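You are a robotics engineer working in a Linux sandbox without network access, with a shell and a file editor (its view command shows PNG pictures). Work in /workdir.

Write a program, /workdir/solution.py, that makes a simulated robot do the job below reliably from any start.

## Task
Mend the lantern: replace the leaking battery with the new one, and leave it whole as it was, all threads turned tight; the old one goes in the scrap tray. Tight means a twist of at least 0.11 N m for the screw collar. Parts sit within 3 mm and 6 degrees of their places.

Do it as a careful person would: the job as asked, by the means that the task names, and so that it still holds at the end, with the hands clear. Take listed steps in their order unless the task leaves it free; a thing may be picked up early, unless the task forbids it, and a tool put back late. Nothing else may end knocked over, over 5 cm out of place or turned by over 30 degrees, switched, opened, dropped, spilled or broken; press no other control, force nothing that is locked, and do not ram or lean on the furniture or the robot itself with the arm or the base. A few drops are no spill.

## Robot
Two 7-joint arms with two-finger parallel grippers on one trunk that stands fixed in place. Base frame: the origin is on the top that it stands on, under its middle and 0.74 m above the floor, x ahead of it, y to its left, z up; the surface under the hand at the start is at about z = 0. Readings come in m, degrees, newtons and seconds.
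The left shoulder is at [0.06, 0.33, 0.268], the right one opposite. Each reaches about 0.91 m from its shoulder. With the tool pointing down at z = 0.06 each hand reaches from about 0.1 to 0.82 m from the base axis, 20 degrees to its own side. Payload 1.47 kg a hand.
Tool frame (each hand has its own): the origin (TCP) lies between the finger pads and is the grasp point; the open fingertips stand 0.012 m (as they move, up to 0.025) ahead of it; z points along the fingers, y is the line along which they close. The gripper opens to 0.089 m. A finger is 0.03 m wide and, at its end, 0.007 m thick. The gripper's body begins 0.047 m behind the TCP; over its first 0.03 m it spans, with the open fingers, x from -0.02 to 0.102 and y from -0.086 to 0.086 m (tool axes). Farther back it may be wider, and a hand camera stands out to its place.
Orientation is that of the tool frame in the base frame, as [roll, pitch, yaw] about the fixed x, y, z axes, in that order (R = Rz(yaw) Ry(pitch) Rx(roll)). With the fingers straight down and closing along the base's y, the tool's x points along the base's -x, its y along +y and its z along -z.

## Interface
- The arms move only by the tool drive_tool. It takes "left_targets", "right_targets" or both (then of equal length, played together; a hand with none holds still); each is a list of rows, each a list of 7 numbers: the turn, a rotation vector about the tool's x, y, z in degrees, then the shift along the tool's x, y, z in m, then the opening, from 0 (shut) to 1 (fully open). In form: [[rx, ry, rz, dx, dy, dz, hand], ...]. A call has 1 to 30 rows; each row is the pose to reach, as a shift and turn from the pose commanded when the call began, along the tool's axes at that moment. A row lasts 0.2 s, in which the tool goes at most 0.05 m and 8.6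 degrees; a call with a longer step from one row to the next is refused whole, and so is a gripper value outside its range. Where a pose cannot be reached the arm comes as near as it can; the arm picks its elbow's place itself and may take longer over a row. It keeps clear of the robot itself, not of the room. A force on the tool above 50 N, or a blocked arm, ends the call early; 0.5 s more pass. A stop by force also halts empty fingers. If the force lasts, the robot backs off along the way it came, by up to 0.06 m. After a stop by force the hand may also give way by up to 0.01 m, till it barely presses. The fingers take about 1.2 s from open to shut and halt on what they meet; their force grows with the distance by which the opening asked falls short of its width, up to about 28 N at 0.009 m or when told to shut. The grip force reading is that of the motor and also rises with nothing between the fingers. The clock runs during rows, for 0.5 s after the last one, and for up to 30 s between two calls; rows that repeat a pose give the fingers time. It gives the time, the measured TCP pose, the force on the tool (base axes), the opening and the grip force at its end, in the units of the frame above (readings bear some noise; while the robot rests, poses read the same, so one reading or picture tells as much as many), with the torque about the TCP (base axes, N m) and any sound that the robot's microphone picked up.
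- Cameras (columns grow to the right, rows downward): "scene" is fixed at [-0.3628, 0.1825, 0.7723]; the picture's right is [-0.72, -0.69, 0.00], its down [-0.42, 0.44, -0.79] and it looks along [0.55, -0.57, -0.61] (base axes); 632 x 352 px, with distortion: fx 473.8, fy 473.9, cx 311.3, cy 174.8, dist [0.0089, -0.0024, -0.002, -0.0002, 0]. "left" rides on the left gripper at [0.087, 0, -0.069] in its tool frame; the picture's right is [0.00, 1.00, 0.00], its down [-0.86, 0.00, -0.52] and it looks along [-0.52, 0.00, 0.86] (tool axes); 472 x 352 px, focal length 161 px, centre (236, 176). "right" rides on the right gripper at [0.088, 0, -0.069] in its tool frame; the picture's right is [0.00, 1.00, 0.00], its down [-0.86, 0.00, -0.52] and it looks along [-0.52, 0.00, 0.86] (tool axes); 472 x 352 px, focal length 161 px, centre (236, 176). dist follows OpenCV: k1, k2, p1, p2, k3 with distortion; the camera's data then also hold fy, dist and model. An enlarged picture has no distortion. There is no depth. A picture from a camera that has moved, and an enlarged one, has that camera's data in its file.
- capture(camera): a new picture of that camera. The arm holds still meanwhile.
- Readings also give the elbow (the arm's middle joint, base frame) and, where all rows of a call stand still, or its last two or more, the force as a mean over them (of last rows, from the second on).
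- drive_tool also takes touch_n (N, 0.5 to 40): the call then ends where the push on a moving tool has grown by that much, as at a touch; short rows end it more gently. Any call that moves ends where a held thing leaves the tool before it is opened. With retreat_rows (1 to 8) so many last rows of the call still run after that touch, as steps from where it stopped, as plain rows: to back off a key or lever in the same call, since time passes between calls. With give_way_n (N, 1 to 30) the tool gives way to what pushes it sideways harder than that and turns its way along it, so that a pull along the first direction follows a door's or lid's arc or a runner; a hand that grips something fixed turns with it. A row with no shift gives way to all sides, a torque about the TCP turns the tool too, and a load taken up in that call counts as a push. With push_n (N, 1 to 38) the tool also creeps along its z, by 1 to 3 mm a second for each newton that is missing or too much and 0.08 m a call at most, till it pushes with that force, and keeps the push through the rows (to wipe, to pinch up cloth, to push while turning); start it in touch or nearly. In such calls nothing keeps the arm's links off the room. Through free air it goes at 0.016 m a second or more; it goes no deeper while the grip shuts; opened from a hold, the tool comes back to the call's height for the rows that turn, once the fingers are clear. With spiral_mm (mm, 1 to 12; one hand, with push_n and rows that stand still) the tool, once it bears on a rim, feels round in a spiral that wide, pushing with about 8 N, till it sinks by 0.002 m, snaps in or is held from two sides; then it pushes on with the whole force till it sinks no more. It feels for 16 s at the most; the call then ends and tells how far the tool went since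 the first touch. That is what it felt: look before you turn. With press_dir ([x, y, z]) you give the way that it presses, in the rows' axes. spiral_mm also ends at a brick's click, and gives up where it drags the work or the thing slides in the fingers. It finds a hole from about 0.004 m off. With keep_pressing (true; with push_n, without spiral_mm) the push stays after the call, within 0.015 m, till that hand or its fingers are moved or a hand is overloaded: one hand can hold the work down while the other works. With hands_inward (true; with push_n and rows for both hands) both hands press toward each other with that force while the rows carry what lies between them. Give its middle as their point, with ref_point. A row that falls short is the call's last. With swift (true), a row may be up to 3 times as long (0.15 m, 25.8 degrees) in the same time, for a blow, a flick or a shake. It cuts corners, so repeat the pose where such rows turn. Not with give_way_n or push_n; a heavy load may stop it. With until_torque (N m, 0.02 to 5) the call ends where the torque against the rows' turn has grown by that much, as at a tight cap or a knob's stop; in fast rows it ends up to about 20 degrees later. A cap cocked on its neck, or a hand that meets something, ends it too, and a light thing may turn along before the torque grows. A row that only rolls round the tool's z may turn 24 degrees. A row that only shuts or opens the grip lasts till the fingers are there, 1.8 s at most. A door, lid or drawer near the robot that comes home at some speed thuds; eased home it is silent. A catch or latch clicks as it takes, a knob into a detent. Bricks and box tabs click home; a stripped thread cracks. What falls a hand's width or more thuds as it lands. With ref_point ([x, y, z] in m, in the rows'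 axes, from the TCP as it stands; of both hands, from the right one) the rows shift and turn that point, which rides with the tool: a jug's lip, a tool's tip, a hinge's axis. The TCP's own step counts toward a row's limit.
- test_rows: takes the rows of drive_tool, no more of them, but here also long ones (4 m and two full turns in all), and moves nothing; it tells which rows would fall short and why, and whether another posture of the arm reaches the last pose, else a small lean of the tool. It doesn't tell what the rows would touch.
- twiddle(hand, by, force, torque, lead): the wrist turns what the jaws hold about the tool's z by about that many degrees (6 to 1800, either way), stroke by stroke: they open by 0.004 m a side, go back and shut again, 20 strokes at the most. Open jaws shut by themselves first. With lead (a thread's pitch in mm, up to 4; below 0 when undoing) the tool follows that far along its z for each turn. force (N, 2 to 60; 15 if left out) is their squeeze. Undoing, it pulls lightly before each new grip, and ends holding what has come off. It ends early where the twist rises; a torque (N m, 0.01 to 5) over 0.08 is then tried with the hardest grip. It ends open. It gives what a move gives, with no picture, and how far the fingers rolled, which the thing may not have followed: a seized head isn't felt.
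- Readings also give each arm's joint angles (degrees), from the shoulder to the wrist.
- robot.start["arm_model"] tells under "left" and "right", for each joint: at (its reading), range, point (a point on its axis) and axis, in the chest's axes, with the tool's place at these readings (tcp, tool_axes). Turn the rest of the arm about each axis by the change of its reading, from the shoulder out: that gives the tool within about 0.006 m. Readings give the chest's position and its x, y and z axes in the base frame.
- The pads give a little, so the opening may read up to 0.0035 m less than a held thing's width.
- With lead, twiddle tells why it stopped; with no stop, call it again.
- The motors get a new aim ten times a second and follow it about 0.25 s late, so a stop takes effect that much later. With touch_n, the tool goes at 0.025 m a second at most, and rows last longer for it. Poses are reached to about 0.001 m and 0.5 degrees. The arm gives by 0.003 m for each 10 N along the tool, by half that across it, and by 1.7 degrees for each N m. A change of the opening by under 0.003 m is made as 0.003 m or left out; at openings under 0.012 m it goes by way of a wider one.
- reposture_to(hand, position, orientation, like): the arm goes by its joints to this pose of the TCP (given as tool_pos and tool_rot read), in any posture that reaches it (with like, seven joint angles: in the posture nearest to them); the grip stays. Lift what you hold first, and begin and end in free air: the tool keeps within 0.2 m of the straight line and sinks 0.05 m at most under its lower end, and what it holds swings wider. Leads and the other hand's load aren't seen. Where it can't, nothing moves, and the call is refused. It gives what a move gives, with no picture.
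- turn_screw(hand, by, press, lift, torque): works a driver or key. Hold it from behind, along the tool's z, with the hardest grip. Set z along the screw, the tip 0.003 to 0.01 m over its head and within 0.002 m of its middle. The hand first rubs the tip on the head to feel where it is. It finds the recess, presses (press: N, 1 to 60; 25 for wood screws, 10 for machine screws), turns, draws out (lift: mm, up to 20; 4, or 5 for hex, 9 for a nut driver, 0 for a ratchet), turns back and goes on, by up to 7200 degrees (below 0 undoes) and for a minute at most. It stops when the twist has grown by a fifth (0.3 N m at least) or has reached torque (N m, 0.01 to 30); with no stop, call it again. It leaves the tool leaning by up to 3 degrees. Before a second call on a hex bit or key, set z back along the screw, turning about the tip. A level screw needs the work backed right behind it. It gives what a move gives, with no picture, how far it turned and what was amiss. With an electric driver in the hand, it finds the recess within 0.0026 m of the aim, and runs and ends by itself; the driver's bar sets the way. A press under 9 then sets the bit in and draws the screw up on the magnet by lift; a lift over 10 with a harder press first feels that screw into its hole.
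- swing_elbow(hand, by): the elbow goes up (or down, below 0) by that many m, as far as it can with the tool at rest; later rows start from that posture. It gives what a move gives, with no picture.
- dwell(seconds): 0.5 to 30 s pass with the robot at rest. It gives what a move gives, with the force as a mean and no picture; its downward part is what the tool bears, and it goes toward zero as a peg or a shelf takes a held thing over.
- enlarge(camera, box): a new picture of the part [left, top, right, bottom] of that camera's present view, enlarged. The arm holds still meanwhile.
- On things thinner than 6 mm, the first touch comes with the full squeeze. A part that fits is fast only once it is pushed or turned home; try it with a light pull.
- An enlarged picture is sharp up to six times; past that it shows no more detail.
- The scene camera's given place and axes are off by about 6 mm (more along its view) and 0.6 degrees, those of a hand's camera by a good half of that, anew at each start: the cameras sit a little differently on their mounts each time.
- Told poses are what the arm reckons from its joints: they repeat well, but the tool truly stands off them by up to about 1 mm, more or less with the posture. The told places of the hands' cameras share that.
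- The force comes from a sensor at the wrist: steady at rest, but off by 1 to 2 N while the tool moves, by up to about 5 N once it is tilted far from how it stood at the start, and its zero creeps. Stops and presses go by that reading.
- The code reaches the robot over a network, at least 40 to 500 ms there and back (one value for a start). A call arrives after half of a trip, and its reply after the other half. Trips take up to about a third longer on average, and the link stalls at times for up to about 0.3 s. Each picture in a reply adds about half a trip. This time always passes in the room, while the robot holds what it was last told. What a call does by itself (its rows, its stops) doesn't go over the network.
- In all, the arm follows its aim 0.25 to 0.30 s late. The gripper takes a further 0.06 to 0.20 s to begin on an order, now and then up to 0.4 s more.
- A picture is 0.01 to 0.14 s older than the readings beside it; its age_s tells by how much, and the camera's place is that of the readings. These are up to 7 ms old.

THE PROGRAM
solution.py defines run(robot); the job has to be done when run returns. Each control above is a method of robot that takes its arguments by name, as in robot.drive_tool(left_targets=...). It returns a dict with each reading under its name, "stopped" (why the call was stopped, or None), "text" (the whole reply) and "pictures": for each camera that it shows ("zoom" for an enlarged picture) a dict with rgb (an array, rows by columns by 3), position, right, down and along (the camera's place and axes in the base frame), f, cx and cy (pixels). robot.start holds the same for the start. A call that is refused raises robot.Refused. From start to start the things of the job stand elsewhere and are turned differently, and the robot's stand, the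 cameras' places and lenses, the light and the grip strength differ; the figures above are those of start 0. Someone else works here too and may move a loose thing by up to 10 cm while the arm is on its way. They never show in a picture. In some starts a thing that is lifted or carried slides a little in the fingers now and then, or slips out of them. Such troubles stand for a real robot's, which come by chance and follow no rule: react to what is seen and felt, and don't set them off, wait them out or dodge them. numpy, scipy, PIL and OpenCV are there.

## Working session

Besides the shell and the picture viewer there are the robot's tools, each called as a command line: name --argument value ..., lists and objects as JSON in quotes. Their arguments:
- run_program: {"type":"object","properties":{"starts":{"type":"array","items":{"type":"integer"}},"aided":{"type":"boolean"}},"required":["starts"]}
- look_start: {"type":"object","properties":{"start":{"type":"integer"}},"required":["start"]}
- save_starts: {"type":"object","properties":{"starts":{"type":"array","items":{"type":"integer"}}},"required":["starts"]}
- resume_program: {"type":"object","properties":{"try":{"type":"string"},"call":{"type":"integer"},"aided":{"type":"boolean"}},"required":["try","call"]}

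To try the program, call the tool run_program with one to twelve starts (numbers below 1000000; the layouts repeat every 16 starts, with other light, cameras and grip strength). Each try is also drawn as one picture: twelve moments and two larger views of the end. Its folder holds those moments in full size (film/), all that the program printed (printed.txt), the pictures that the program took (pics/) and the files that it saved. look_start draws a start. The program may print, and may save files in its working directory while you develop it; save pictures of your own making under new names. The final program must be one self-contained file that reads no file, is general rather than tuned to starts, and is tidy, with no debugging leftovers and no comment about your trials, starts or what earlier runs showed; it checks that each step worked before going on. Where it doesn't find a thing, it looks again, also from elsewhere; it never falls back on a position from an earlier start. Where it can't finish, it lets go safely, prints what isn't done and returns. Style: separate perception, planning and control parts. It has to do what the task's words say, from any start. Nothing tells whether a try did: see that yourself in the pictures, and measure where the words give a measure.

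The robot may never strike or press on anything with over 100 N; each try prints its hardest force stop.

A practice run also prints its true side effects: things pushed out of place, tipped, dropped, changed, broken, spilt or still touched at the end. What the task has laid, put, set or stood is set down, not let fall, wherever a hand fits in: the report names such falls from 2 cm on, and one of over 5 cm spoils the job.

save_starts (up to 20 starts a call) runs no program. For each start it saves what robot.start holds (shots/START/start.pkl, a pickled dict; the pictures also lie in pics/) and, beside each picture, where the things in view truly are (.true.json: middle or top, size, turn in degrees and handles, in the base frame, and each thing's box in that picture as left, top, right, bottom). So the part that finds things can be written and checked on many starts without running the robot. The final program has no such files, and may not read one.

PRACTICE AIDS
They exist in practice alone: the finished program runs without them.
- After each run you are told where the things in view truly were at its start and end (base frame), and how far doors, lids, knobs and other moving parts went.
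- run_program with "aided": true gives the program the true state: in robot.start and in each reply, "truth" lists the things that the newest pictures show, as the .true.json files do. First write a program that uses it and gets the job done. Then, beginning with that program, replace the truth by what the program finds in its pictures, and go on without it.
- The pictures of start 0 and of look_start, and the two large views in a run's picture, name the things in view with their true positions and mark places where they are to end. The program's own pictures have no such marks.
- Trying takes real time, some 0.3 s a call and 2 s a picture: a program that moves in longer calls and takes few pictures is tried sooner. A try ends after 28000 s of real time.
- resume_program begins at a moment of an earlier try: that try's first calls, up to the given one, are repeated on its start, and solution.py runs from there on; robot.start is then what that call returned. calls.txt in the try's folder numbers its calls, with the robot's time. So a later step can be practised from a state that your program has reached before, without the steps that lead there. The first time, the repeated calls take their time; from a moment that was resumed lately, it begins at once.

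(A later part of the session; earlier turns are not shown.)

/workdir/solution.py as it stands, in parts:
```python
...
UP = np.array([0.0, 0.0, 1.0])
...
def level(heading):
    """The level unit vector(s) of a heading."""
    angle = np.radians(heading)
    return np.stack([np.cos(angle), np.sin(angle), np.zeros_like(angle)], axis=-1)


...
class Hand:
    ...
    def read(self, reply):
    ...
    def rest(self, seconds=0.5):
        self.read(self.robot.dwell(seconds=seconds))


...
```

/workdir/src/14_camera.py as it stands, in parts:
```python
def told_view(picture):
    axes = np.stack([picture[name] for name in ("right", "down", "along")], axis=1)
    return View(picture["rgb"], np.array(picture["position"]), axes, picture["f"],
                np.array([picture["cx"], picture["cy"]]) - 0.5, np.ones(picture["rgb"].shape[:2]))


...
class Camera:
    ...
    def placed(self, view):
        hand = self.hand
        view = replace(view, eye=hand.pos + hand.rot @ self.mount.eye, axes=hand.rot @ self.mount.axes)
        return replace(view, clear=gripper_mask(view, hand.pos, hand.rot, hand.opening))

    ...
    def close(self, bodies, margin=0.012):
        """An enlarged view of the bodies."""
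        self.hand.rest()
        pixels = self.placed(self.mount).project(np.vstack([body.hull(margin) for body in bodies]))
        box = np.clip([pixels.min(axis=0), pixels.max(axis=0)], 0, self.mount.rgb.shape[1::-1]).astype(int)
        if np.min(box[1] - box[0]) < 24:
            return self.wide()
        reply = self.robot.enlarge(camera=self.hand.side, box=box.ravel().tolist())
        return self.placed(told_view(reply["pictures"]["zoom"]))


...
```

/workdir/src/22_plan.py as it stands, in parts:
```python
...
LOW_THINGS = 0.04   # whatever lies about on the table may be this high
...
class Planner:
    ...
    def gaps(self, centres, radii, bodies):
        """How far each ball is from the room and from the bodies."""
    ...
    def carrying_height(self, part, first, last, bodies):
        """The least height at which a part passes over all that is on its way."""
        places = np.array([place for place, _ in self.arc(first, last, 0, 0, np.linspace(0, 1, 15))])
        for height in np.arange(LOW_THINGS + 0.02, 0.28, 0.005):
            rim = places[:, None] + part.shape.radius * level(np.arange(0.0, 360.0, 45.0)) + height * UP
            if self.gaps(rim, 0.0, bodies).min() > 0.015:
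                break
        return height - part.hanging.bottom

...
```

```bash
cd /workdir && cat src/40_job.py dbg.py
```

```text
# ---------------------------------------------------------------------------
# The job
# ---------------------------------------------------------------------------

STATIONS = [(-25, 0, 10), (0, 0, 10), (25, 0, 10), (50, 0, 10), (75, 0, 10), (100, 0, 10), (75, -50, -25)]
ATTEMPTS = 5


class Scene:
    """Where the things are: the places of the loose ones, and the parts that are in the lantern."""

    def __init__(self):
        self.places, self.stack = {}, [OLD, LAMP, TOP]

    def place(self, part):
        return self.places[BASE] + part.seat * UP if part in self.stack else self.places[part]

    def group(self, part):
        """The bodies that stand together with the part."""
        if part is BASE or part in self.stack:
            return [Body(BASE.shape, self.places[BASE])] + [Body(each.hanging, self.place(each)) for each in self.stack]
        return [Body(part.shape, self.places[part])]

    def bodies(self, but=None):
        but = BASE if but in self.stack else but
        return [body for part in self.places if part is not but for body in self.group(part)]

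    def bodies_without(self, part):
        """All bodies once the part has been taken up."""
        return [body for body in self.bodies()
                if body.shape not in (part.shape, part.hanging) or np.any(body.pos != self.place(part))]

    def remove(self, part):
        self.places.pop(part, None)
        self.stack = [each for each in self.stack if each is not part]


@dataclass
class Hold:
    """A part in the fingers: its pose in the tool frame, and the tilt at which it was taken."""

    part: Part
    pos: np.ndarray
    rot: np.ndarray
    tilt: float

    def body(self, hand):
        return Body(self.part.hanging, hand.pos + hand.rot @ self.pos, hand.rot @ self.rot)

    def tool_pose(self, place, heading):
        """The tool's pose that stands the part upright at a place."""
        rot = tool_axes(heading, np.degrees(np.arctan2(self.rot[0, 2], -self.rot[2, 2])))
        return place - rot @ self.pos, rot


class Job:
    """The work of one arm on the lantern."""

    def __init__(self, robot, side):
        self.hand = Hand(robot, side)
        self.camera = Camera(robot, self.hand)
        self.arm = Arm(robot.start, side)
        self.planner = Planner(self.arm, Arm(robot.start, "left" if side == "right" else "right"))
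        self.scene = Scene()
        self.grid = table_grid(self.arm.foot + [0.1, 0.0, 0.0], 0.42)
        self.tint = self.bare = self.hold = None

    # Getting about

    def heading(self):
        return heading_of(self.hand.rot[:, 1]) + 90.0

    def rise(self):
        """From the start, go up and to the first station."""
        self.hand.move(np.array([*self.hand.pos[:2], 0.36]))
        pos, rot = self.planner.station(0.0)
        if not self.hand.reposture(pos, rot, self.arm.posture(pos[None], rot[None])[0][0]):
            raise Trouble(f"the {self.hand.side} arm cannot be raised")

    def travel(self, goal):
        """Take the empty hand to a posture; False if no way there is open."""
        for attempt in range(3):
            routes = self.planner.routes(self.hand.joints, goal, self.hand.opening, self.scene.bodies())
            if len(routes) <= attempt:
                break
            pos, rot, _, _ = self.arm.forward(np.array(routes[attempt]))
            if all(self.hand.reposture(*stop) for stop in zip(pos, rot, routes[attempt])):
                return True
        return False

    def withdraw(self, azimuth=0.0):
        pos, rot = self.planner.station(azimuth)
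        if not self.travel(self.arm.posture(pos[None], rot[None])[0][0]):
            raise Setback("the way up is blocked")

    def must(self, done, what):
        if not done:
            raise Setback(f"the hand was stopped while {what}")

    # Finding things

    def survey(self, in_depth=False):
        """Views of the whole work place; in depth, they come in pairs."""
        self.withdraw(STATIONS[0][0])
        views = []
        for station in STATIONS:
            pos, rot = self.planner.station(*station)
            for aside in (-0.022, 0.022) if in_depth else (0.0,):
                self.must(self.hand.move(pos - self.arm.outward * aside * rot[:, 1], rot), "looking round")
                views.append(self.camera.wide())
        if self.tint is None:
            self.tint = table_tint(views, self.grid[np.linalg.norm(self.grid - self.arm.foot, axis=-1) < 0.3][::7])
        return views

    def explore(self):
        """Find the lantern, the new battery and the tray, and what stands in the way."""
        views = self.survey(in_depth=True)
        tall = tall_points(zip(views[::2], views[1::2]))
        for part, least in ((BASE, 0.2), (NEW, 0.05), (TRAY, 0.4)):
            for place in likely_places(views, self.tint, part.signs, self.grid, least)[:1]:
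                self.scene.places[part] = place
                tall = tall[np.linalg.norm((tall - place)[:, :2], axis=1) > part.shape.radius + 0.03]
        self.planner.note_tall(tall)
        if BASE not in self.scene.places:
            raise Setback("the lantern is not in sight")
        self.bare = bare_table(views, self.tint, self.grid, self.scene.places[BASE])

    def calibrate(self):
        """Learn how the camera sits on the hand, from views of the lantern from several sides."""
        lantern = self.scene.group(BASE)
        views = [self.camera.close(lantern, 0.025)
                 for joints in self.planner.outlooks(lantern[0].pos, 0.15, self.scene.bodies()) if self.travel(joints)]
        if len(views) < 2:
            raise Setback("the lantern cannot be looked at")
        shift = np.median([search(view, lantern, [], np.eye(3)[:2], 0.02) for view in views], axis=0)
        lantern, found, error = fit(views, [replace(body, pos=body.pos + shift) for body in lantern],
                                    np.eye(6)[:2], camera=True)
        if found < ENOUGH_EDGES + 0.15:
            raise Setback("the views of the lantern do not agree")
        self.camera.mount = self.camera.mount.adjusted(error)
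        self.scene.places[BASE] = lantern[0].pos

    def held_bodies(self):
        return [self.hold.body(self.hand)] if self.hold else []

    def confirm(self, part, place):
        """Look closely whether a loose part or the base stands near a place, and note where."""
        guess = Scene()
        guess.places, guess.stack = {part: place}, self.scene.stack
        group = guess.group(part)
        group = fit_standing(self.camera.close(group), group, self.scene.bodies(but=part) + self.held_bodies())
        if group:
            self.scene.places[part] = group[0].pos
        return bool(group)

    def spot(self, part):
        """Look for a part from where the hand is; True if it is seen."""
        part = BASE if part in self.scene.stack else part
        last = self.scene.places[part]
        if part is not TRAY and self.confirm(part, last):
            return True
        views = [without(self.camera.wide(), self.held_bodies())]
        for place in likely_places(views, self.tint, part.signs, table_grid(last, 0.14), 0.4 if part is TRAY else 0.05):
            if part is TRAY:
                self.scene.places[TRAY] = place
            if part is TRAY or self.confirm(part, place + last[2] * UP):
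                return True
        return False

    def find(self, part):
        """Look for a part from several sides, and then over the whole work place."""
        part = BASE if part in self.scene.stack else part

        def guesses():
            if part in self.scene.places:
                yield self.scene.places[part]
            for _ in range(2):
                yield from likely_places(self.survey(), self.tint, part.signs, self.grid)

        for place in guesses():
            self.scene.places[part] = place
            top = max(body.pos[2] + body.shape.top for body in self.scene.group(part))
            for joints in self.planner.outlooks(place * [1, 1, 0], max(top, 0.11), self.scene.bodies())[:2]:
                if self.travel(joints) and self.spot(part):
                    return
        self.scene.remove(part)
        raise Trouble(f"the {part.name} cannot be found")

    def still_there(self, part, tolerance=0.012):
        """Look at a part that the hand has come to; it is a setback if it is gone or has moved."""
        before = self.scene.place(part)
        if not self.spot(part):
            raise Lost(part)
        if np.linalg.norm(self.scene.place(part) - before) > tolerance:
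            raise Setback(f"the {part.name} has moved")
        return self.scene.place(part)

    # The collar

    def reach_collar(self):
        """Bring the open fingers round the collar."""
        self.hand.grip(FULL_OPENING)
        place = self.scene.places[BASE]
        for sweep in self.planner.sweeps(place, self.scene.bodies())[:8]:
            turns = np.linspace(-1, 1, 7) * sweep.half
            way = [collar_pose(place, sweep.middle + turn, sweep.tilt) for turn in (0, *turns[2::-1], *turns[1:])]
            if self.travel(sweep.joints) and self.hand.can_follow(way):
                break
        else:
            raise Trouble("the collar cannot be reached")
        place = self.still_there(BASE)
        self.must(self.hand.move(*collar_pose(place, sweep.middle, sweep.tilt, 0.075)), "coming to the collar")
        self.must(self.hand.move(*collar_pose(place, sweep.middle, sweep.tilt), touch_n=6), "coming to the collar")
        self.hand.trim(*collar_pose(place, sweep.middle, sweep.tilt))
        return sweep

    def leave_collar(self, sweep):
        self.hand.grip(FULL_OPENING)
        self.hand.drive(self.swing(sweep, self.heading(), sweep.middle)
                        + line(*collar_pose(self.scene.places[BASE], sweep.middle, sweep.tilt),
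                               *collar_pose(self.scene.places[BASE], sweep.middle, sweep.tilt, Sweep.BACK), 0.025))

    def swing(self, sweep, first, last, pitch=0.0, push=0.0):
        """Poses round the collar from one heading to another, following the thread's pitch."""
        turn = wrapped(last - first)
        return [collar_pose(self.scene.places[BASE] + (pitch * share * turn / 360 - push) * UP,
                            first + share * turn, sweep.tilt) for share in eased(abs(turn) / 8.4)]

    def stroke(self, sweep, turn, push=0.0):
        """Take a new grip on the collar and turn it; pushed down, the base holds better on the table."""
        hand, first, last = self.hand, sweep.middle - turn / 2, sweep.middle + turn / 2
        back = self.swing(sweep, self.heading(), first)
        poses = [(hand.aim_pos, hand.aim_rot, COLLAR_WIDTH + 0.012), *back, back[-1], (*back[-1], 0.0)]
        poses += self.swing(sweep, first, first, push=push) * (push > 0) + self.swing(sweep, first, last, THREAD_PITCH, push)
        self.must(hand.drive(poses), "turning the collar")
        if not hand.holds(COLLAR_WIDTH):
            raise Lost(BASE)
        return abs(turn)

    def collar_is_free(self):
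        """Lift the collar a little: while its thread holds, the whole lantern comes along."""
        hand = self.hand
        pos, before = hand.aim_pos, hand.load()
        hand.move(pos + 0.004 * UP)
        weight = hand.load() - before
        hand.move(pos)
        return weight < 3.0

    def undo_collar(self):
        sweep = self.reach_collar()
        try:
            for _ in range(2):
                self.undone += self.stroke(sweep, 2 * sweep.half, push=0.0015)
            while self.undone < THREAD_TURN or not self.collar_is_free():
                if self.undone > 2.5 * THREAD_TURN:
                    raise Trouble("the collar does not come undone")
                self.undone += self.stroke(sweep, 2 * sweep.half, push=0.0015 * (self.undone > 1.4 * THREAD_TURN))
        finally:
            self.leave_collar(sweep)

    def tighten_collar(self):
        hand, sweep = self.hand, self.reach_collar()
        try:
            while self.done_up + 2 * sweep.half < 0.9 * THREAD_TURN:
                self.done_up += self.stroke(sweep, -2 * sweep.half)
            while self.done_up < 2.2 * THREAD_TURN:
                self.done_up += self.stroke(sweep, -24.0, push=0.0015)
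                twist = hand.twist(self.scene.places[BASE])
                hand.grip(COLLAR_WIDTH + 0.012)
                twist -= hand.twist(self.scene.places[BASE])
                print(f"twist {twist:.2f} after {self.done_up:.0f}") #DBG
                if twist > TIGHT_TWIST + 0.08:
                    return
            raise Trouble("the collar does not get tight")
        finally:
            self.leave_collar(sweep)

    # Moving parts

    def destinations(self, part, goal):
        if goal is BASE:
            return [self.scene.places[BASE] + part.seat * UP]
        if goal is TRAY:
            return [self.scene.places[TRAY] + TRAY_FLOOR * UP]
        return self.planner.parking_spots(self.grid, self.bare, self.scene.places[BASE], self.scene.bodies())

    def come_over(self, part, goal):
        """Bring the hand above a part, so that it can take it to the goal; gives the plan and the place there."""
        hand, place, bodies = self.hand, self.scene.place(part), self.scene.bodies_without(part)
        hand.grip(approach_opening(part))
        for target in self.destinations(part, goal):
            tried = set()
            for plan in self.planner.transfers(part, place, target, bodies):
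                if (plan.tilt, plan.first_bearing) in tried or len(tried) > 5:
                    continue
                tried.add((plan.tilt, plan.first_bearing))
                way = self.planner.arc(place, target, plan.first_bearing, plan.last_bearing, np.linspace(0, 1, 5))
                way = [(place, way[0][1])] + [(spot + plan.height * UP, to) for spot, to in way] + [(target, way[-1][1])]
                if self.travel(plan.joints) and hand.can_follow([grip_pose(part, *stop, plan.tilt) for stop in way]):
                    return plan, target
        raise Trouble(f"there is no way to move the {part.name}")

    def take(self, part, plan):
        hand, heading = self.hand, self.heading()
        pos, rot = grip_pose(part, self.still_there(part), heading, plan.tilt)
        self.must(hand.move(pos + 0.8 * plan.hover * UP, rot), f"coming to the {part.name}")
        self.must(hand.move(pos, rot, touch_n=5), f"coming to the {part.name}")
        place = self.still_there(part, 0.006)
        hand.trim(*grip_pose(part, place, heading, plan.tilt))
        self.hold = Hold(part, (place - hand.pos) @ hand.rot, hand.rot.T, plan.tilt)
        pos, before = hand.aim_pos, hand.load()
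        hand.grip(0.0)
        if not hand.holds(part.width):
            raise Lost(part)
        hand.move(pos + 0.008 * UP, step=0.008)
        if hand.load() - before > 3.5:
            hand.move(pos, step=0.008)
            self.hold = None
            raise Stuck(part)
        self.scene.remove(part)

    def check_hold(self, view=None):
        """See that the part is still in the fingers, and how it sits there."""
        hand, hold = self.hand, self.hold
        if not hand.holds(hold.part.width):
            raise Lost(hold.part)
        believed = hold.body(hand)
        seen = fit_held(view or self.camera.close([believed]), believed, hand.pos, hand.rot)
        if seen is not None:
            hold.pos, hold.rot = (seen.pos - hand.pos) @ hand.rot, hand.rot.T @ seen.rot

    def carry(self, target):
        """Take the held part to above a place."""
        hand, hold = self.hand, self.hold
        here = hold.body(hand).pos
        held = wrapped(self.heading() - self.planner.azimuth(here)), hold.tilt, hand.joints
        for plan in self.planner.transfers(hold.part, here, target, self.scene.bodies(), held)[:4]:
            steps = max(np.linalg.norm((target - here)[:2]) / 0.025,
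                        (abs(wrapped(self.planner.azimuth(target) - self.planner.azimuth(here)))
                         + abs(plan.last_bearing - plan.first_bearing)) / 7.0)
            way = self.planner.arc(here, target, plan.first_bearing, plan.last_bearing, [0.0, *eased(steps)])
            poses = [hold.tool_pose(place + plan.height * UP, heading) for place, heading in way]
            if hand.can_follow(poses[:-1:3] + poses[-1:]):
                done = hand.drive(line(hand.aim_pos, hand.aim_rot, *poses[0], 0.02) + poses[1:])
                if not hand.holds(hold.part.width):
                    raise Lost(hold.part)
                return self.must(done, f"carrying the {hold.part.name}")
        raise Setback(f"there is no way on for the {hold.part.name}")

    def lower(self, place, heading):
        """Lower the held part until it rests; False if that is not at the place's height."""
        hand, hold = self.hand, self.hold
        if hand.move(*hold.tool_pose(place + 0.003 * UP, heading), touch_n=8):
            hand.move(*hold.tool_pose(place - 0.005 * UP, heading), step=0.001, touch_n=3)
        if not hand.holds(hold.part.width):
            raise Lost(hold.part)
        return abs(hold.body(hand).pos[2] - place[2]) < 0.003

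    def release(self):
        hand, part = self.hand, self.hold.part
        hand.grip(approach_opening(part))
        self.hold = None
        self.must(hand.move(hand.aim_pos + (part.shape.top - part.lowest + 0.035) * UP, step=0.02), "drawing back")

    def set_down(self, place):
        hand, hold, heading = self.hand, self.hold, self.heading()
        self.check_hold()
        self.must(hand.move(*hold.tool_pose(place + (0.012 - hold.part.hanging.bottom) * UP, heading), touch_n=4),
                  f"setting the {hold.part.name} down")
        if not self.lower(place, heading):
            raise Setback(f"the {hold.part.name} finds no footing")
        self.scene.places[hold.part] = np.array([*hold.body(hand).pos[:2], place[2]])
        self.release()

    def fit_in(self):
        """Put the held part into the lantern, which it hangs above."""
        hand, hold, heading = self.hand, self.hold, self.heading()
        part = hold.part
        for _ in range(3):
            above = hold.tool_pose(self.scene.places[BASE] + (part.entry + 0.012) * UP, heading)
            self.must(hand.move(*above, touch_n=5), f"bringing the {part.name} to the lantern")
            self.check_hold()
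            base = self.still_there(BASE)
            hand.trim(*hold.tool_pose(base + (part.entry + 0.005) * UP, heading))
            if self.lower(base + part.seat * UP, heading):
                self.scene.stack.append(part)
                return self.release()
        raise Setback(f"the {part.name} does not go in")

    def bring(self, part, goal=None):
        """Move a part into the BASE, into the TRAY, or else to a free place on the table."""
        for thing in (part, goal):
            if thing and thing not in self.scene.stack and thing not in self.scene.places:
                self.find(thing)
        plan, target = self.come_over(part, goal)
        self.take(part, plan)
        self.carry(target)
        if goal:
            self.check_hold()
            target = self.still_there(goal, 0.02) + target[2] * UP
        if goal is BASE:
            self.fit_in()
        else:
            self.set_down(target)
        self.still_there(part)

    def persist(self, step, *arguments):
        """Do a step, and after a setback get ready and do it again."""
        for _ in range(ATTEMPTS):
            try:
                return step(*arguments)
            except Setback as setback:
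                print(f"{setback}; trying again")
                raise #DBG
        raise Trouble("it went wrong too often")

    def prepare(self):
        self.explore()
        self.calibrate()

    undone = done_up = 0.0

    def steps(self):
        return [("the lantern is not found", self.prepare),
                ("the collar is not undone", self.undo_collar),
                ("the top is not taken off", self.bring, TOP),
                ("the lamp unit is not taken out", self.bring, LAMP),
                ("the leaking battery is not in the tray", self.bring, OLD, TRAY),
                ("the new battery is not put in", self.bring, NEW, BASE),
                ("the lamp unit is not put back", self.bring, LAMP, BASE),
                ("the top is not put back", self.bring, TOP, BASE),
                ("the collar is not tight", self.tighten_collar)]


class Lost(Setback):
    def __init__(self, part):
        super().__init__(f"the {part.name} is not where it should be")
        self.part = part


class Stuck(Setback):
    def __init__(self, part):
        super().__init__(f"the {part.name} does not come off")
        self.part = part


def run(robot):
    side = likely_side(robot.start)
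    job, idle = Job(robot, side), Job(robot, "left" if side == "right" else "right")
    idle.rise()
    job.rise()
    for _, step, *arguments in job.steps():
        job.persist(step, *arguments)
    job.withdraw()


import pickle, traceback, time
np.set_printoptions(precision=4,suppress=True,linewidth=220)
_LOG=[]; _T={}; _J=[]
_NAMES={'lantern':'lantern base','scrap tray':'scrap tray','leaking battery':'leaking battery','new battery':'new battery','lamp unit':'lamp unit','top':'lantern hood'}
_HALF={'lantern':0.026,'scrap tray':0.015,'leaking battery':0.0305,'new battery':0.0305,'lamp unit':0.0295,'top':0.071}
class _Spy:
    def __init__(s,r): s._r=r; s.t=0
    def __getattr__(s,k):
        f=getattr(s._r,k)
        if k in('start','Refused'): return f
        def g(**kw):
            try: r=f(**kw)
            except s._r.Refused as e: print('   REFUSED',k,str(e)[:160]); raise
            s.t=r.get('time_s',s.t); t=r.get('truth'); t=t['things'] if isinstance(t,dict) else t
            for x in t or []:
                if 'centre' in x: _T[x['name']]=x
            if r.get('stopped'): print('   stop t=%.0f'%s.t,k,str(r['stopped'])[:110])
            ex=[l for l in r['text'].split('\n') if any(w in l for w in('sound','heard','thud','crack','click','out of reach','fall short'))]
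            if ex: print('   text t=%.0f'%s.t,k,str(ex)[:200])
            return r
        return g
def _true(part):
    x=_T.get(_NAMES[part.name]); return None if x is None else np.array(x['centre'])-_HALF[part.name]*UP
def _mm(v): return (np.array(v)*1000).round(1)
def _wrap(cls,name,after=None,before=None):
    f=getattr(cls,name)
    def g(self,*a,**k):
        if before: before(self,*a)
        r=f(self,*a,**k)
        if after: after(self,r,*a)
        return r
    setattr(cls,name,g)
def _snap(c,v,*a):
    j=[j for j in _J if j.camera is c][0]
    _LOG.append(dict(t=c.robot.t,rgb=v.rgb,eye=v.eye,axes=v.axes,focal=v.focal,centre=v.centre,pos=c.hand.pos,rot=c.hand.rot,opening=c.hand.opening,joints=c.hand.joints,truth=dict(_T),
        places={p.name:x for p,x in j.scene.places.items()},stack=[p.name for p in j.scene.stack],hold=j.hold and (j.hold.part.name,j.hold.pos,j.hold.rot)))
_wrap(Camera,'wide',_snap); _wrap(Camera,'close',_snap); _wrap(Job,'__init__',lambda s,r,*a:_J.append(s))
_fit=fit; _last=[0]
def fit(*a,**k):
    r=_fit(*a,**k); _last[0]=r[1]
    if k.get('camera'): print('   calib',round(r[1],2),_mm(r[2]))
    return r
def _conf(s,r,part,place):
    t=_true(part); print('   see#%d %s %s %.2f'%(len(_LOG)-1,part.name,r,_last[0]),'moved',_mm(s.scene.places[part]-place)[:2],'err',None if t is None else _mm(s.scene.places[part]-t)[:2])
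_wrap(Job,'confirm',_conf)
_prev=[None]
def _held(s,r,*a):
    b=s.hold.body(s.hand); t=_true(s.hold.part)
    print('   held#%d %.2f'%(len(_LOG)-1,_last[0]),'change',_mm(b.pos-_prev[0].pos),'lean %.1f'%np.degrees(np.arccos(min(1,b.rot[2,2]))),'err',None if t is None else (_mm(b.pos+b.rot[:,2]*_HALF[s.hold.part.name]-t-_HALF[s.hold.part.name]*UP),_T[_NAMES[s.hold.part.name]]['tilt']))
_wrap(Job,'check_hold',_held,lambda s,*a:_prev.__setitem__(0,s.hold.body(s.hand)))
_wrap(Job,'persist',before=lambda s,step,*a:print('== t=%.0f'%s.hand.robot.t,step.__name__,[p.name for p in a]))
_wrap(Job,'come_over',lambda s,r,*a:print('   plan tilt %d bearings %d %d height %.3f to'%(r[0].tilt,r[0].first_bearing,r[0].last_bearing,r[0].height),r[1].round(3),s.hand.joints.round()))
_wrap(Job,'reach_collar',lambda s,r:print('   sweep',r.tilt,r.middle,r.half,s.hand.joints.round()))
_wrap(Job,'leave_collar',before=lambda s,*a:print('   leave',s.undone,s.done_up,s.hand.joints.round()))
_wrap(Job,'lower',lambda s,r,place,h:print('   lower',r,_mm(s.hold.body(s.hand).pos-place),s.hand.force))
_wrap(Job,'collar_is_free',lambda s,r:print('   free',r,s.undone))
_wrap(Job,'explore',lambda s,r:print('   found',[(p.name,x.round(3)[:2]) for p,x in s.scene.places.items()]))
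_run=run
def run(robot):
    try: _run(_Spy(robot))
    except Exception: print(traceback.format_exc()[-900:])
    for k in ('lantern base','screw collar','lantern globe','lantern hood','lamp unit','seal ring','reflector','new battery','leaking battery'):
        if k in _T: print(k,_T[k]['centre'],_T[k]['yaw'],_T[k]['tilt'],end='; ')
    pickle.dump(dict(log=_LOG,tall=[j.planner.tall.data for j in _J],bare=[j.bare for j in _J]),open('log.pkl','wb'))
```

```bash
cd /workdir && python - <<'E'
import re
p='src/22_plan.py'; s=open(p).read()
s=s.replace("""        for height in np.arange(LOW_THINGS + 0.02, 0.28, 0.005):
            rim = places[:, None] + part.shape.radius * level(np.arange(0.0, 360.0, 45.0)) + height * UP
            if self.gaps(rim, 0.0, bodies).min() > 0.015:
                break""","""        rim = (places[:, None] + part.shape.radius * level(np.arange(0.0, 360.0, 45.0))).reshape(-1, 3)
        rim = rim[np.linalg.norm(rim - self.arm.foot, axis=1) > 0.09]
        for height in np.arange(LOW_THINGS + 0.02, 0.28, 0.005):
            if self.gaps(rim + height * UP, 0.0, bodies).min() > 0.015:
                break""")
open(p,'w').write(s)
E
cat src/*.py dbg.py > solution.py && python -c "import ast;ast.parse(open('solution.py').read())"; cat t6.py dev.py; cat shots/7/pics/*scene*.true.json | head -c 3000
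```

```text
exec(open('dev.py').read())
for s in STARTS:
    D=load13(s); V=D['survey']; st=pickle.load(open(f'shots/{s%16}/start.pkl','rb')); A=Arm(st,D['side']); P=Planner(A,Arm(st,'left' if D['side']=='right' else 'right'))
    G=table_grid(A.foot+[0.1,0,0],0.42); tint=table_tint(V,G[np.linalg.norm(G-A.foot,axis=-1)<0.3][::7]); tall=tall_points(zip(V[::2],V[1::2])); S=Scene()
    for part,least in ((BASE,0.2),(NEW,0.05),(TRAY,0.4)):
        c=likely_places(V,tint,part.signs,G,least); S.places[part]=c[0]; tall=tall[np.linalg.norm((tall-c[0])[:,:2],axis=1)>part.shape.radius+0.03]
    P.note_tall(tall); bare=bare_table(V,tint,G,S.places[BASE]); t=time.time()
    L=S.group(BASE); sh=np.median([search(v,L,[],np.eye(3)[:2],0.02) for v in D['lantern']],axis=0); L,found,err=fit(D['lantern'],[replace(b,pos=b.pos+sh) for b in L],np.eye(6)[:2],camera=True)
    print('==',s,'calib %.2f'%found,(err*1e3).round(1),len(P.outlooks(L[0].pos,0.15,S.bodies())),'%.1fs'%(time.time()-t)); S.places[BASE]=L[0].pos; t=time.time()
    sw=P.sweeps(S.places[BASE],S.bodies()); print('  sweeps',len(sw),sw and (sw[0].tilt,sw[0].middle,sw[0].half,sw[0].joints.round()),'%.1fs'%(time.time()-t))
    p,R=P.station(0.); q=A.posture(p[None],R[None])[0][0]
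    if sw: t=time.time(); r=P.routes(q,sw[0].joints,0.088,S.bodies()); print('  route',len(r),r and len(r[0]),'%.1fs'%(time.time()-t),end=''); q=sw[0].joints
    for part,goal in ((TOP,None),(LAMP,None),(OLD,TRAY),(NEW,BASE),(LAMP,BASE),(TOP,BASE)):
        t=time.time(); T=[S.places[BASE]+part.seat*UP] if goal is BASE else [S.places[TRAY]+0.004*UP] if goal is TRAY else P.parking_spots(G,bare,S.places[BASE],S.bodies())
        for k,tg in enumerate(T):
            pl=P.transfers(part,S.place(part),tg,S.bodies_without(part))
            if pl: break
        if not pl: print(' | NO',part.name); break
        r=P.routes(q,pl[0].joints,approach_opening(part),S.bodies()); q=pl[0].joints
        print(' | %s k%d n%d t%d b%d,%d h%.2f %s r%s'%(part.name[:4],k,len(pl),pl[0].tilt,pl[0].first_bearing,pl[0].last_bearing,pl[0].height,tg[:2].round(2) if goal is None else '',r and len(r[0])),end='')
        S.remove(part)
        if goal is BASE: S.stack.append(part)
        else: S.places[part]=tg
    print(' %.1fs'%(time.time()-t))
import pickle,glob,sys,os,time
for f in sorted(glob.glob('/workdir/src/*.py')): exec(compile(open(f).read(),f,'exec'))
from PIL import Image
np.set_printoptions(precision=4,suppress=True,linewidth=200)
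def mkview(p,pos,rot,opening):
    v=View(p['rgb'],np.array(p['position']),np.stack([p['right'],p['down'],p['along']],1),p['f'],np.array([p['cx'],p['cy']])-0.5)
    v.clear=gripper_mask(v,np.array(pos),rot,opening); return v
def draw(v,bodies,others=(),s=2,mask=False):
    im=cv2.resize(v.rgb,None,fx=s,fy=s,interpolation=cv2.INTER_CUBIC)
    if bodies:
        P,N=visible_edges(v,bodies,list(others))
        for u in (v.project(P)+0.5)*s-0.5: cv2.circle(im,tuple(np.round(u*16).astype(int)),14,(0,255,255),-1,cv2.LINE_AA,4)
    if mask:
        m=cv2.resize(v.clear,None,fx=s,fy=s,interpolation=cv2.INTER_NEAREST); cs,_=cv2.findContours(m,cv2.RETR_LIST,cv2.CHAIN_APPROX_NONE); cv2.drawContours(im,cs,-1,(255,0,255),1)
    return im
def mont(ims,n,out='/tmp/m.png'):
    h=max(i.shape[0] for i in ims); w=max(i.shape[1] for i in ims); M=np.zeros((h*((len(ims)+n-1)//n),w*n,3),np.uint8)
    for k,i in enumerate(ims): M[h*(k//n):h*(k//n)+i.shape[0],w*(k%n):w*(k%n)+i.shape[1]]=i
    Image.fromarray(M).save(out)
def load13(s):
    D=pickle.load(open(glob.glob(f'runs/01[34]_start{s}/log.pkl')[0],'rb'))
    for e in D['log']: e['view']=mkview(e['pic'],e['pos'],e['rot'],e['opening'])
    D['survey']=[e['view'] for e in D['log'] if e['tag']=='survey']; D['lantern']=[e['view'] for e in D['log'] if e['tag']=='lantern']
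    D['truth']={}
    for e in D['log']: D['truth'].update(e['truth'])
    D['foot']=np.array([0.06,0.33 if D['side']=='left' else -0.33,0]); return D
STARTS=[16,18,20,21,25,27,29,30]
{"time_s": 0.0, "things": [{"name": "lantern base", "centre": [0.32, 0.479, 0.026], "size": [0.102, 0.102, 0.052], "yaw": 81.0, "tilt": 0, "foot_top_z": [0.0, 0.052]}, {"name": "screw collar", "centre": [0.32, 0.479, 0.057], "size": [0.059, 0.059, 0.028], "yaw": 81.0, "tilt": 0, "foot_top_z": [0.043, 0.071]}, {"name": "lantern hood", "centre": [0.32, 0.479, 0.134], "size": [0.059, 0.059, 0.032], "yaw": 81.0, "tilt": 0, "foot_top_z": [0.118, 0.15], "box": [362, 157, 374, 168]}, {"name": "clothes peg", "centre": [0.315, 0.05, 0.008], "size": [0.08, 0.022, 0.016], "yaw": 160.0, "tilt": 0, "foot_top_z": [0.0, 0.016], "box": [429, 277, 458, 287]}, {"name": "clothes peg", "centre": [0.215, 0.06, 0.008], "size": [0.08, 0.022, 0.016], "yaw": -158.0, "tilt": 0, "foot_top_z": [0.0, 0.016], "box": [407, 283, 426, 309]}, {"name": "torch box", "centre": [0.305, 0.72, 0.019], "size": [0.125, 0.038, 0.038], "yaw": 178.0, "tilt": 0, "foot_top_z": [0.0, 0.038], "box": [311, 135, 334, 146]}, {"name": "teal t-shirt", "centre": [0.173, -0.18, 0.022], "corners": [[0.284, -0.162, 0.015], [0.17, -0.085, 0.017], [0.067, -0.211, 0.01], [0.229, -0.296, 0.005]], "top_z": 0.065, "own_corners": [[0.223, -0.157, 0.003], [0.169, -0.186, 0.002], [0.141, -0.118, 0.001], [0.217, -0.295, 0.002]], "lies_open": 0.22, "neck": [0.128, -0.215, 0.002], "box": [453, 348, 470, 354]}]}
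```

run_program --starts '[7]' --aided true

```text
start 7: the program ran to its end; ended at 13 s after 7 calls; force stops 0; side effects: none; picture: runs/014_start7/film.png
truly, at the start (base frame, m): lantern base middle [0.32, 0.479, 0.026], turned 81.0 degrees; screw collar middle [0.32, 0.479, 0.057], turned 81.0 degrees; lantern hood middle [0.32, 0.479, 0.134], turned 81.0 degrees; clothes peg middle [0.315, 0.05, 0.008], turned 160.0 degrees; clothes peg middle [0.215, 0.06, 0.008], turned -158.0 degrees; torch box middle [0.305, 0.72, 0.019], turned 178.0 degrees; teal t-shirt middle [0.173, -0.18, 0.022], its own corners (two of the hem, then the upper outer ends) [[0.223, -0.157, 0.003], [0.169, -0.186, 0.002], [0.141, -0.118, 0.001], [0.217, -0.295, 0.002]], the middle of its top edge [0.128, -0.215, 0.002], 22% lying open
truly, at the end (base frame, m): lantern base middle [0.32, 0.479, 0.026], turned 81.0 degrees; new battery middle [0.241, 0.348, 0.031], turned 6.0 degrees; lamp unit middle [0.32, 0.479, 0.082], turned 81.0 degrees; reflector middle [0.32, 0.479, 0.081], turned 81.0 degrees; lantern globe middle [0.32, 0.479, 0.094], turned 81.0 degrees; screw collar middle [0.32, 0.479, 0.057], turned 81.0 degrees; lantern hood middle [0.32, 0.479, 0.134], turned 81.0 degrees; scrap tray top [0.167, 0.462, 0.004], turned -171.0 degrees; clothes peg middle [0.315, 0.05, 0.008], turned 160.0 degrees; clothes peg middle [0.215, 0.06, 0.008], turned -158.0 degrees; teal t-shirt middle [0.173, -0.18, 0.022], its own corners (two of the hem, then the upper outer ends) [[0.223, -0.157, 0.003], [0.169, -0.186, 0.002], [0.141, -0.118, 0.001], [0.217, -0.295, 0.002]], the middle of its top edge [0.128, -0.215, 0.002], 22% lying open; peg tub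 middle [0.085, 0.16, 0.02], turned 94.0 degrees
== t=10 prepare []
, line 1342, in persist
    return step(*arguments)
  File "solution.py", line 1349, in prepare
    self.explore()
    ~~~~~~~~~~~~^^
  File "solution.py", line 1416, in g
    r=f(self,*a,**k)
  File "solution.py", line 1048, in explore
    views = self.survey(in_depth=True)
  File "solution.py", line 1041, in survey
    views.append(self.camera.wide())
                 ~~~~~~~~~~~~~~~~^^
  File "solution.py", line 1416, in g
    r=f(self,*a,**k)
  File "solution.py", line 435, in wide
    self.hand.read(self.robot.capture(camera=self.hand.side))
    ~~~~~~~~~~~~~~^^^^^^^^^^^^^^^^^^^^^^^^^^^^^^^^^^^^^^^^^^^
  File "solution.py", line 850, in read
    self.pos = reading("tool_pos")
               ~~~~~~~^^^^^^^^^^^^
  File "solution.py", line 847, in reading
    return np.array(reply[f"{self.side}_{name}"], float)
                    ~~~~~^^^^^^^^^^^^^^^^^^^^^^^
KeyError: 'left_tool_pos'

lantern base [0.32, 0.479, 0.026] 81.0 0; screw collar [0.32, 0.479, 0.057] 81.0 0; lantern globe [0.32, 0.479, 0.094] 81.0 0; lantern hood [0.32, 0.479, 0.134] 81.0 0; lamp unit [0.32, 0.479, 0.082] 81.0 0; reflector [0.32, 0.479, 0.081] 81.0 0; new battery [0.241, 0.348, 0.031] 6.0 0;
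```

```bash
cd /workdir && cat runs/014_start7/calls.txt; ls runs/014_start7 runs/014_start7/pics; python - <<'E'
p='src/14_camera.py'; s=open(p).read()
s=s.replace("""        self.hand.read(self.robot.capture(camera=self.hand.side))
        return self.placed(told_view(self.hand.reply["pictures"][self.hand.side]))
""","""        self.hand.rest()
        reply = self.robot.capture(camera=self.hand.side)
        return self.placed(told_view(reply["pictures"][self.hand.side]))
""")
open(p,'w').write(s)
E
cat src/*.py dbg.py > solution.py
```

```text
1 1.5 s drive_tool
2 5.1 s reposture_to
3 6.4 s drive_tool
4 10.3 s reposture_to
5 12.0 s reposture_to
6 13.1 s drive_tool
7 13.2 s capture
runs/014_start7:
calls.txt
film
film.png
log.pkl
pics
printed.txt
solution.py

runs/014_start7/pics:
000_left.json
000_left.png
000_right.json
000_right.png
000_scene.json
000_scene.png
009_left.json
009_left.png
```

run_program --starts '[7]' --aided true

```text
start 7: the program ran to its end; ended at 741 s after 423 calls; force stops 0; side effects: none; picture: runs/015_start7/film.png
truly, at the start (base frame, m): lantern base middle [0.32, 0.479, 0.026], turned 81.0 degrees; screw collar middle [0.32, 0.479, 0.057], turned 81.0 degrees; lantern hood middle [0.32, 0.479, 0.134], turned 81.0 degrees; clothes peg middle [0.315, 0.05, 0.008], turned 160.0 degrees; clothes peg middle [0.215, 0.06, 0.008], turned -158.0 degrees; torch box middle [0.305, 0.72, 0.019], turned 178.0 degrees; teal t-shirt middle [0.173, -0.18, 0.022], its own corners (two of the hem, then the upper outer ends) [[0.223, -0.157, 0.003], [0.169, -0.186, 0.002], [0.141, -0.118, 0.001], [0.217, -0.295, 0.002]], the middle of its top edge [0.128, -0.215, 0.002], 22% lying open
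truly, at the end (base frame, m): lantern base middle [0.322, 0.48, 0.026], turned 56.0 degrees; new battery middle [0.322, 0.48, 0.039], turned -7.0 degrees; lamp unit middle [0.322, 0.48, 0.082], turned 57.0 degrees; seal ring middle [0.321, 0.48, 0.059], turned 60.0 degrees; reflector middle [0.322, 0.48, 0.081], turned 61.0 degrees; lantern globe middle [0.321, 0.48, 0.094], turned 60.0 degrees; screw collar middle [0.322, 0.48, 0.057], turned 108.0 degrees; lantern hood middle [0.321, 0.48, 0.134], turned 60.0 degrees; leaking battery middle [0.164, 0.459, 0.035], turned 112.0 degrees; scrap tray top [0.167, 0.462, 0.004], turned -171.0 degrees; teal t-shirt middle [0.173, -0.18, 0.022], its own corners (two of the hem, then the upper outer ends) [[0.223, -0.157, 0.003], [0.169, -0.186, 0.002], [0.141, -0.118, 0.001], [0.217, -0.295, 0.002]], the middle of its top edge [0.128, -0.215, 0.002], 22% lying open; scrap tray middle [0.167, 0.462, 0.015], turned -171.0 degrees; clothes peg middle [0.315, 0.05, 0.008], turned 160.0 degrees
truly, parts that move: brown carton left top flap turns from 90 (shut) to 0 (open) degrees: 0 at the start, 0 to 0 on the way, 0 at the end
1 -0.6] [-1.2 -0.3  0.3]
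   see#38 lantern True 0.90 moved [0.3 0.3] err [0.3 0.1]
== t=368 bring ['lamp unit', 'lantern']
   plan tilt -8 bearings 15 15 height 0.105 to [0.321 0.479 0.052] [ 25. -34.   1. 165.   3.  57.  12.]
   see#39 lamp unit True 0.93 moved [ 0.1 -0.1] err [0.3 0.1]
   see#40 lamp unit True 0.96 moved [-0.1 -0. ] err [0.2 0. ]
   held#41 0.98 change [-0.5 -0.8 -0.1] lean 1.4 err (array([-0.1,  0.1, -0.7]), 0)
   see#42 lantern True 0.82 moved [-0.3  0.1] err [0.  0.2]
   held#43 0.96 change [0.3 0.2 0. ] lean 0.3 err (array([ 0.5,  0.2, -0.1]), 1)
   see#44 lantern True 0.79 moved [ 0.2 -0.1] err [0.2 0.1]
   stop t=404 drive_tool stopped in row 7 (left hand): the force on the tool changed by as much as was asked; the commanded pose now li
   lower True [0.2 0.5 0.3] [-0.4  0.5  0.7]
   see#45 lantern True 0.88 moved [0.1 0.2] err [0.3 0.3]
== t=408 bring ['top', 'lantern']
   plan tilt 0 bearings 0 0 height 0.150 to [0.321 0.479 0.063] [  4. -28.   0. 158.  -0.  50.   0.]
   see#46 top True 0.90 moved [ 0.  -0.1] err [ 0.4 -0.2]
   see#47 top True 0.86 moved [-0.1  0.2] err [0.3 0.1]
   held#48 0.84 change [-0.2 -1.1 -0.4] lean 0.5 err (array([ 0.4,  0.8, -1. ]), 0)
   see#49 lantern True 0.83 moved [0.  0.2] err [0.4 0.5]
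   held#50 0.80 change [ 0.3 -0.   0.2] lean 0.2 err (array([0.4, 0.5, 0. ]), 0)
   see#51 lantern True 0.88 moved [-0.4 -0.1] err [-0.   0.4]
   stop t=448 drive_tool stopped in row 7 (left hand): the force on the tool changed by as much as was asked; the commanded pose now li
   lower True [-0.6 -0.1 -0.1] [0.4 0.4 0.9]
   see#52 lantern True 0.75 moved [-0.  -0.3] err [-0.1  0. ]
== t=452 tighten_collar []
   see#53 lantern True 0.56 moved [-0.2 -0.4] err [-0.3 -0.3]
   sweep 65.0 -170.0 30.0 [ 21.  53. -49. 104.  12. 103. 147.]
twist 0.02 after 864
twist 0.04 after 888
twist 0.01 after 912
twist 0.07 after 936
twist -0.04 after 960
twist 0.03 after 984
twist -0.04 after 1008
twist 0.02 after 1032
twist -0.05 after 1056
twist 0.13 after 1080
twist 0.17 after 1104
twist 0.29 after 1128
   leave 1140.0 1128.0 [ 31.  54. -53. 108.  10.  98. 141.]
lantern base [0.322, 0.48, 0.026] 56.0 0; screw collar [0.322, 0.48, 0.057] 108.0 0; lantern globe [0.321, 0.48, 0.094] 60.0 0; lantern hood [0.321, 0.48, 0.134] 60.0 0; lamp unit [0.322, 0.48, 0.082] 57.0 0; seal ring [0.321, 0.48, 0.059] 60.0 0; reflector [0.322, 0.48, 0.081] 61.0 0; new battery [0.322, 0.48, 0.039] -7.0 0; leaking battery [0.164, 0.459, 0.035] 112.0 0;
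```

```bash
cd /workdir; head -80 runs/015_start7/printed.txt | cut -c1-170
```

```text
== t=10 prepare []
   found [('lantern', array([0.321, 0.475])), ('new battery', array([0.244, 0.348])), ('scrap tray', array([0.164, 0.456]))]
   calib 0.84 [-4.8 -1.2  2.4  0.9  1.4  2.8]
== t=68 undo_collar []
   see#17 lantern True 0.81 moved [-0.4 -0. ] err [ 0.  -0.1]
   sweep 65.0 -170.0 30.0 [ 22.  53. -50. 104.  13. 103. 147.]
   free False 1020.0
   free False 1080.0
   free True 1140.0
   leave 1140.0 0.0 [ 10.  58. -55. 100.  29. 114. 154.]
== t=221 bring ['top']
   plan tilt 0 bearings 0 0 height 0.150 to [0.356 0.31  0.   ] [-30. -33.  -0. 151.  -0.  62.   0.]
   see#18 lantern True 0.74 moved [1.1 0.5] err [0.1 0.4]
   see#19 lantern True 0.66 moved [ 0.1 -0. ] err [0.2 0.4]
   held#20 0.84 change [ 0.1  0.3 -0.4] lean 0.3 err (array([ 0. , -0.4, -0.3]), 0)
   stop t=256 drive_tool stopped in row 6 (left hand): the force on the tool changed by as much as was asked; the commanded pose now li
   lower True [ 0.   0.1 -0.2] [-0.3 -0.3  0.4]
   see#21 top True 0.89 moved [0.2 0. ] err [ 0.4 -0. ]
== t=260 bring ['lamp unit']
   plan tilt -8 bearings 15 15 height 0.105 to [0.264 0.222 0.   ] [-32. -23.   0. 148.   2.  63.  12.]
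   see#22 lantern True 0.85 moved [-0.   0.2] err [0.1 0.6]
   see#23 lantern True 0.86 moved [-0.2 -0. ] err [-0.1  0.5]
   held#24 0.92 change [-0.1  0.3 -0.4] lean 0.2 err (array([-0. ,  0.5, -0.6]), 0)
   stop t=290 drive_tool stopped in row 6 (left hand): the force on the tool changed by as much as was asked; the commanded pose now li
   lower True [-0.1  0.5 -0.6] [-0.7 -0.1  0.6]
   see#25 lamp unit True 0.92 moved [ 0.2 -0.1] err [0.3 0.2]
== t=294 bring ['leaking battery', 'scrap tray']
   plan tilt -24 bearings 0 0 height 0.070 to [0.164 0.456 0.004] [-26.  -4.  -4. 137.   0.  71.  -0.]
   see#26 lantern True 0.92 moved [ 0.1 -0.6] err [ 0.  -0.1]
   see#27 lantern True 0.88 moved [-0.1  0. ] err [-0.1 -0. ]
   held#28 0.97 change [ 0.7  0.5 -0.5] lean 0.2 err (array([ 0.1,  0.2, -0.1]), 0)
   held#30 0.97 change [ 0.  0. -0.] lean 0.2 err (array([ 0.1,  0.1, -0.1]), 0)
   stop t=326 drive_tool stopped in row 6 (left hand): the force on the tool changed by as much as was asked; the commanded pose now li
   lower True [-0.2 -0.5  0.2] [-0.8 -0.1  0.8]
   see#31 leaking battery True 0.95 moved [-0.1  0.3] err [ 0.  -0.2]
== t=330 bring ['new battery', 'lantern']
   plan tilt -16 bearings 15 15 height 0.070 to [0.321 0.479 0.008] [ -9. -37.   0. 166.   3.  67.  10.]
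   see#32 new battery True 1.00 moved [-3.2  0.2] err [-0. -0.]
   see#33 new battery True 0.95 moved [0.3 0. ] err [0.3 0. ]
   held#34 0.95 change [-0.5 -0.5 -0.1] lean 0.1 err (array([-0.8,  0.3, -0.9]), 0)
   see#35 lantern True 0.90 moved [-0.   0.2] err [-0.1  0.2]
   held#36 0.97 change [-0.  -0.1  0.2] lean 0.1 err (array([-0.4,  0.1, -0.3]), 0)
   see#37 lantern True 0.90 moved [ 0.1 -0.4] err [-0.  -0.1]
   stop t=363 drive_tool stopped in row 7 (left hand): the force on the tool changed by as much as was asked; the commanded pose now li
   lower True [ 0.5 -0.1 -0.6] [-1.2 -0.3  0.3]
   see#38 lantern True 0.90 moved [0.3 0.3] err [0.3 0.1]
== t=368 bring ['lamp unit', 'lantern']
   plan tilt -8 bearings 15 15 height 0.105 to [0.321 0.479 0.052] [ 25. -34.   1. 165.   3.  57.  12.]
   see#39 lamp unit True 0.93 moved [ 0.1 -0.1] err [0.3 0.1]
   see#40 lamp unit True 0.96 moved [-0.1 -0. ] err [0.2 0. ]
   held#41 0.98 change [-0.5 -0.8 -0.1] lean 1.4 err (array([-0.1,  0.1, -0.7]), 0)
   see#42 lantern True 0.82 moved [-0.3  0.1] err [0.  0.2]
   held#43 0.96 change [0.3 0.2 0. ] lean 0.3 err (array([ 0.5,  0.2, -0.1]), 1)
   see#44 lantern True 0.79 moved [ 0.2 -0.1] err [0.2 0.1]
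   stop t=404 drive_tool stopped in row 7 (left hand): the force on the tool changed by as much as was asked; the commanded pose now li
   lower True [0.2 0.5 0.3] [-0.4  0.5  0.7]
   see#45 lantern True 0.88 moved [0.1 0.2] err [0.3 0.3]
== t=408 bring ['top', 'lantern']
   plan tilt 0 bearings 0 0 height 0.150 to [0.321 0.479 0.063] [  4. -28.   0. 158.  -0.  50.   0.]
   see#46 top True 0.90 moved [ 0.  -0.1] err [ 0.4 -0.2]
   see#47 top True 0.86 moved [-0.1  0.2] err [0.3 0.1]
   held#48 0.84 change [-0.2 -1.1 -0.4] lean 0.5 err (array([ 0.4,  0.8, -1. ]), 0)
   see#49 lantern True 0.83 moved [0.  0.2] err [0.4 0.5]
   held#50 0.80 change [ 0.3 -0.   0.2] lean 0.2 err (array([0.4, 0.5, 0. ]), 0)
   see#51 lantern True 0.88 moved [-0.4 -0.1] err [-0.   0.4]
   stop t=448 drive_tool stopped in row 7 (left hand): the force on the tool changed by as much as was asked; the commanded pose now li
   lower True [-0.6 -0.1 -0.1] [0.4 0.4 0.9]
   see#52 lantern True 0.75 moved [-0.  -0.3] err [-0.1  0. ]
== t=452 tighten_collar []
   see#53 lantern True 0.56 moved [-0.2 -0.4] err [-0.3 -0.3]
   sweep 65.0 -170.0 30.0 [ 21.  53. -49. 104.  12. 103. 147.]
twist 0.02 after 864
twist 0.04 after 888
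twist 0.01 after 912
twist 0.07 after 936
twist -0.04 after 960
twist 0.03 after 984
twist -0.04 after 1008
twist 0.02 after 1032
twist -0.05 after 1056
```

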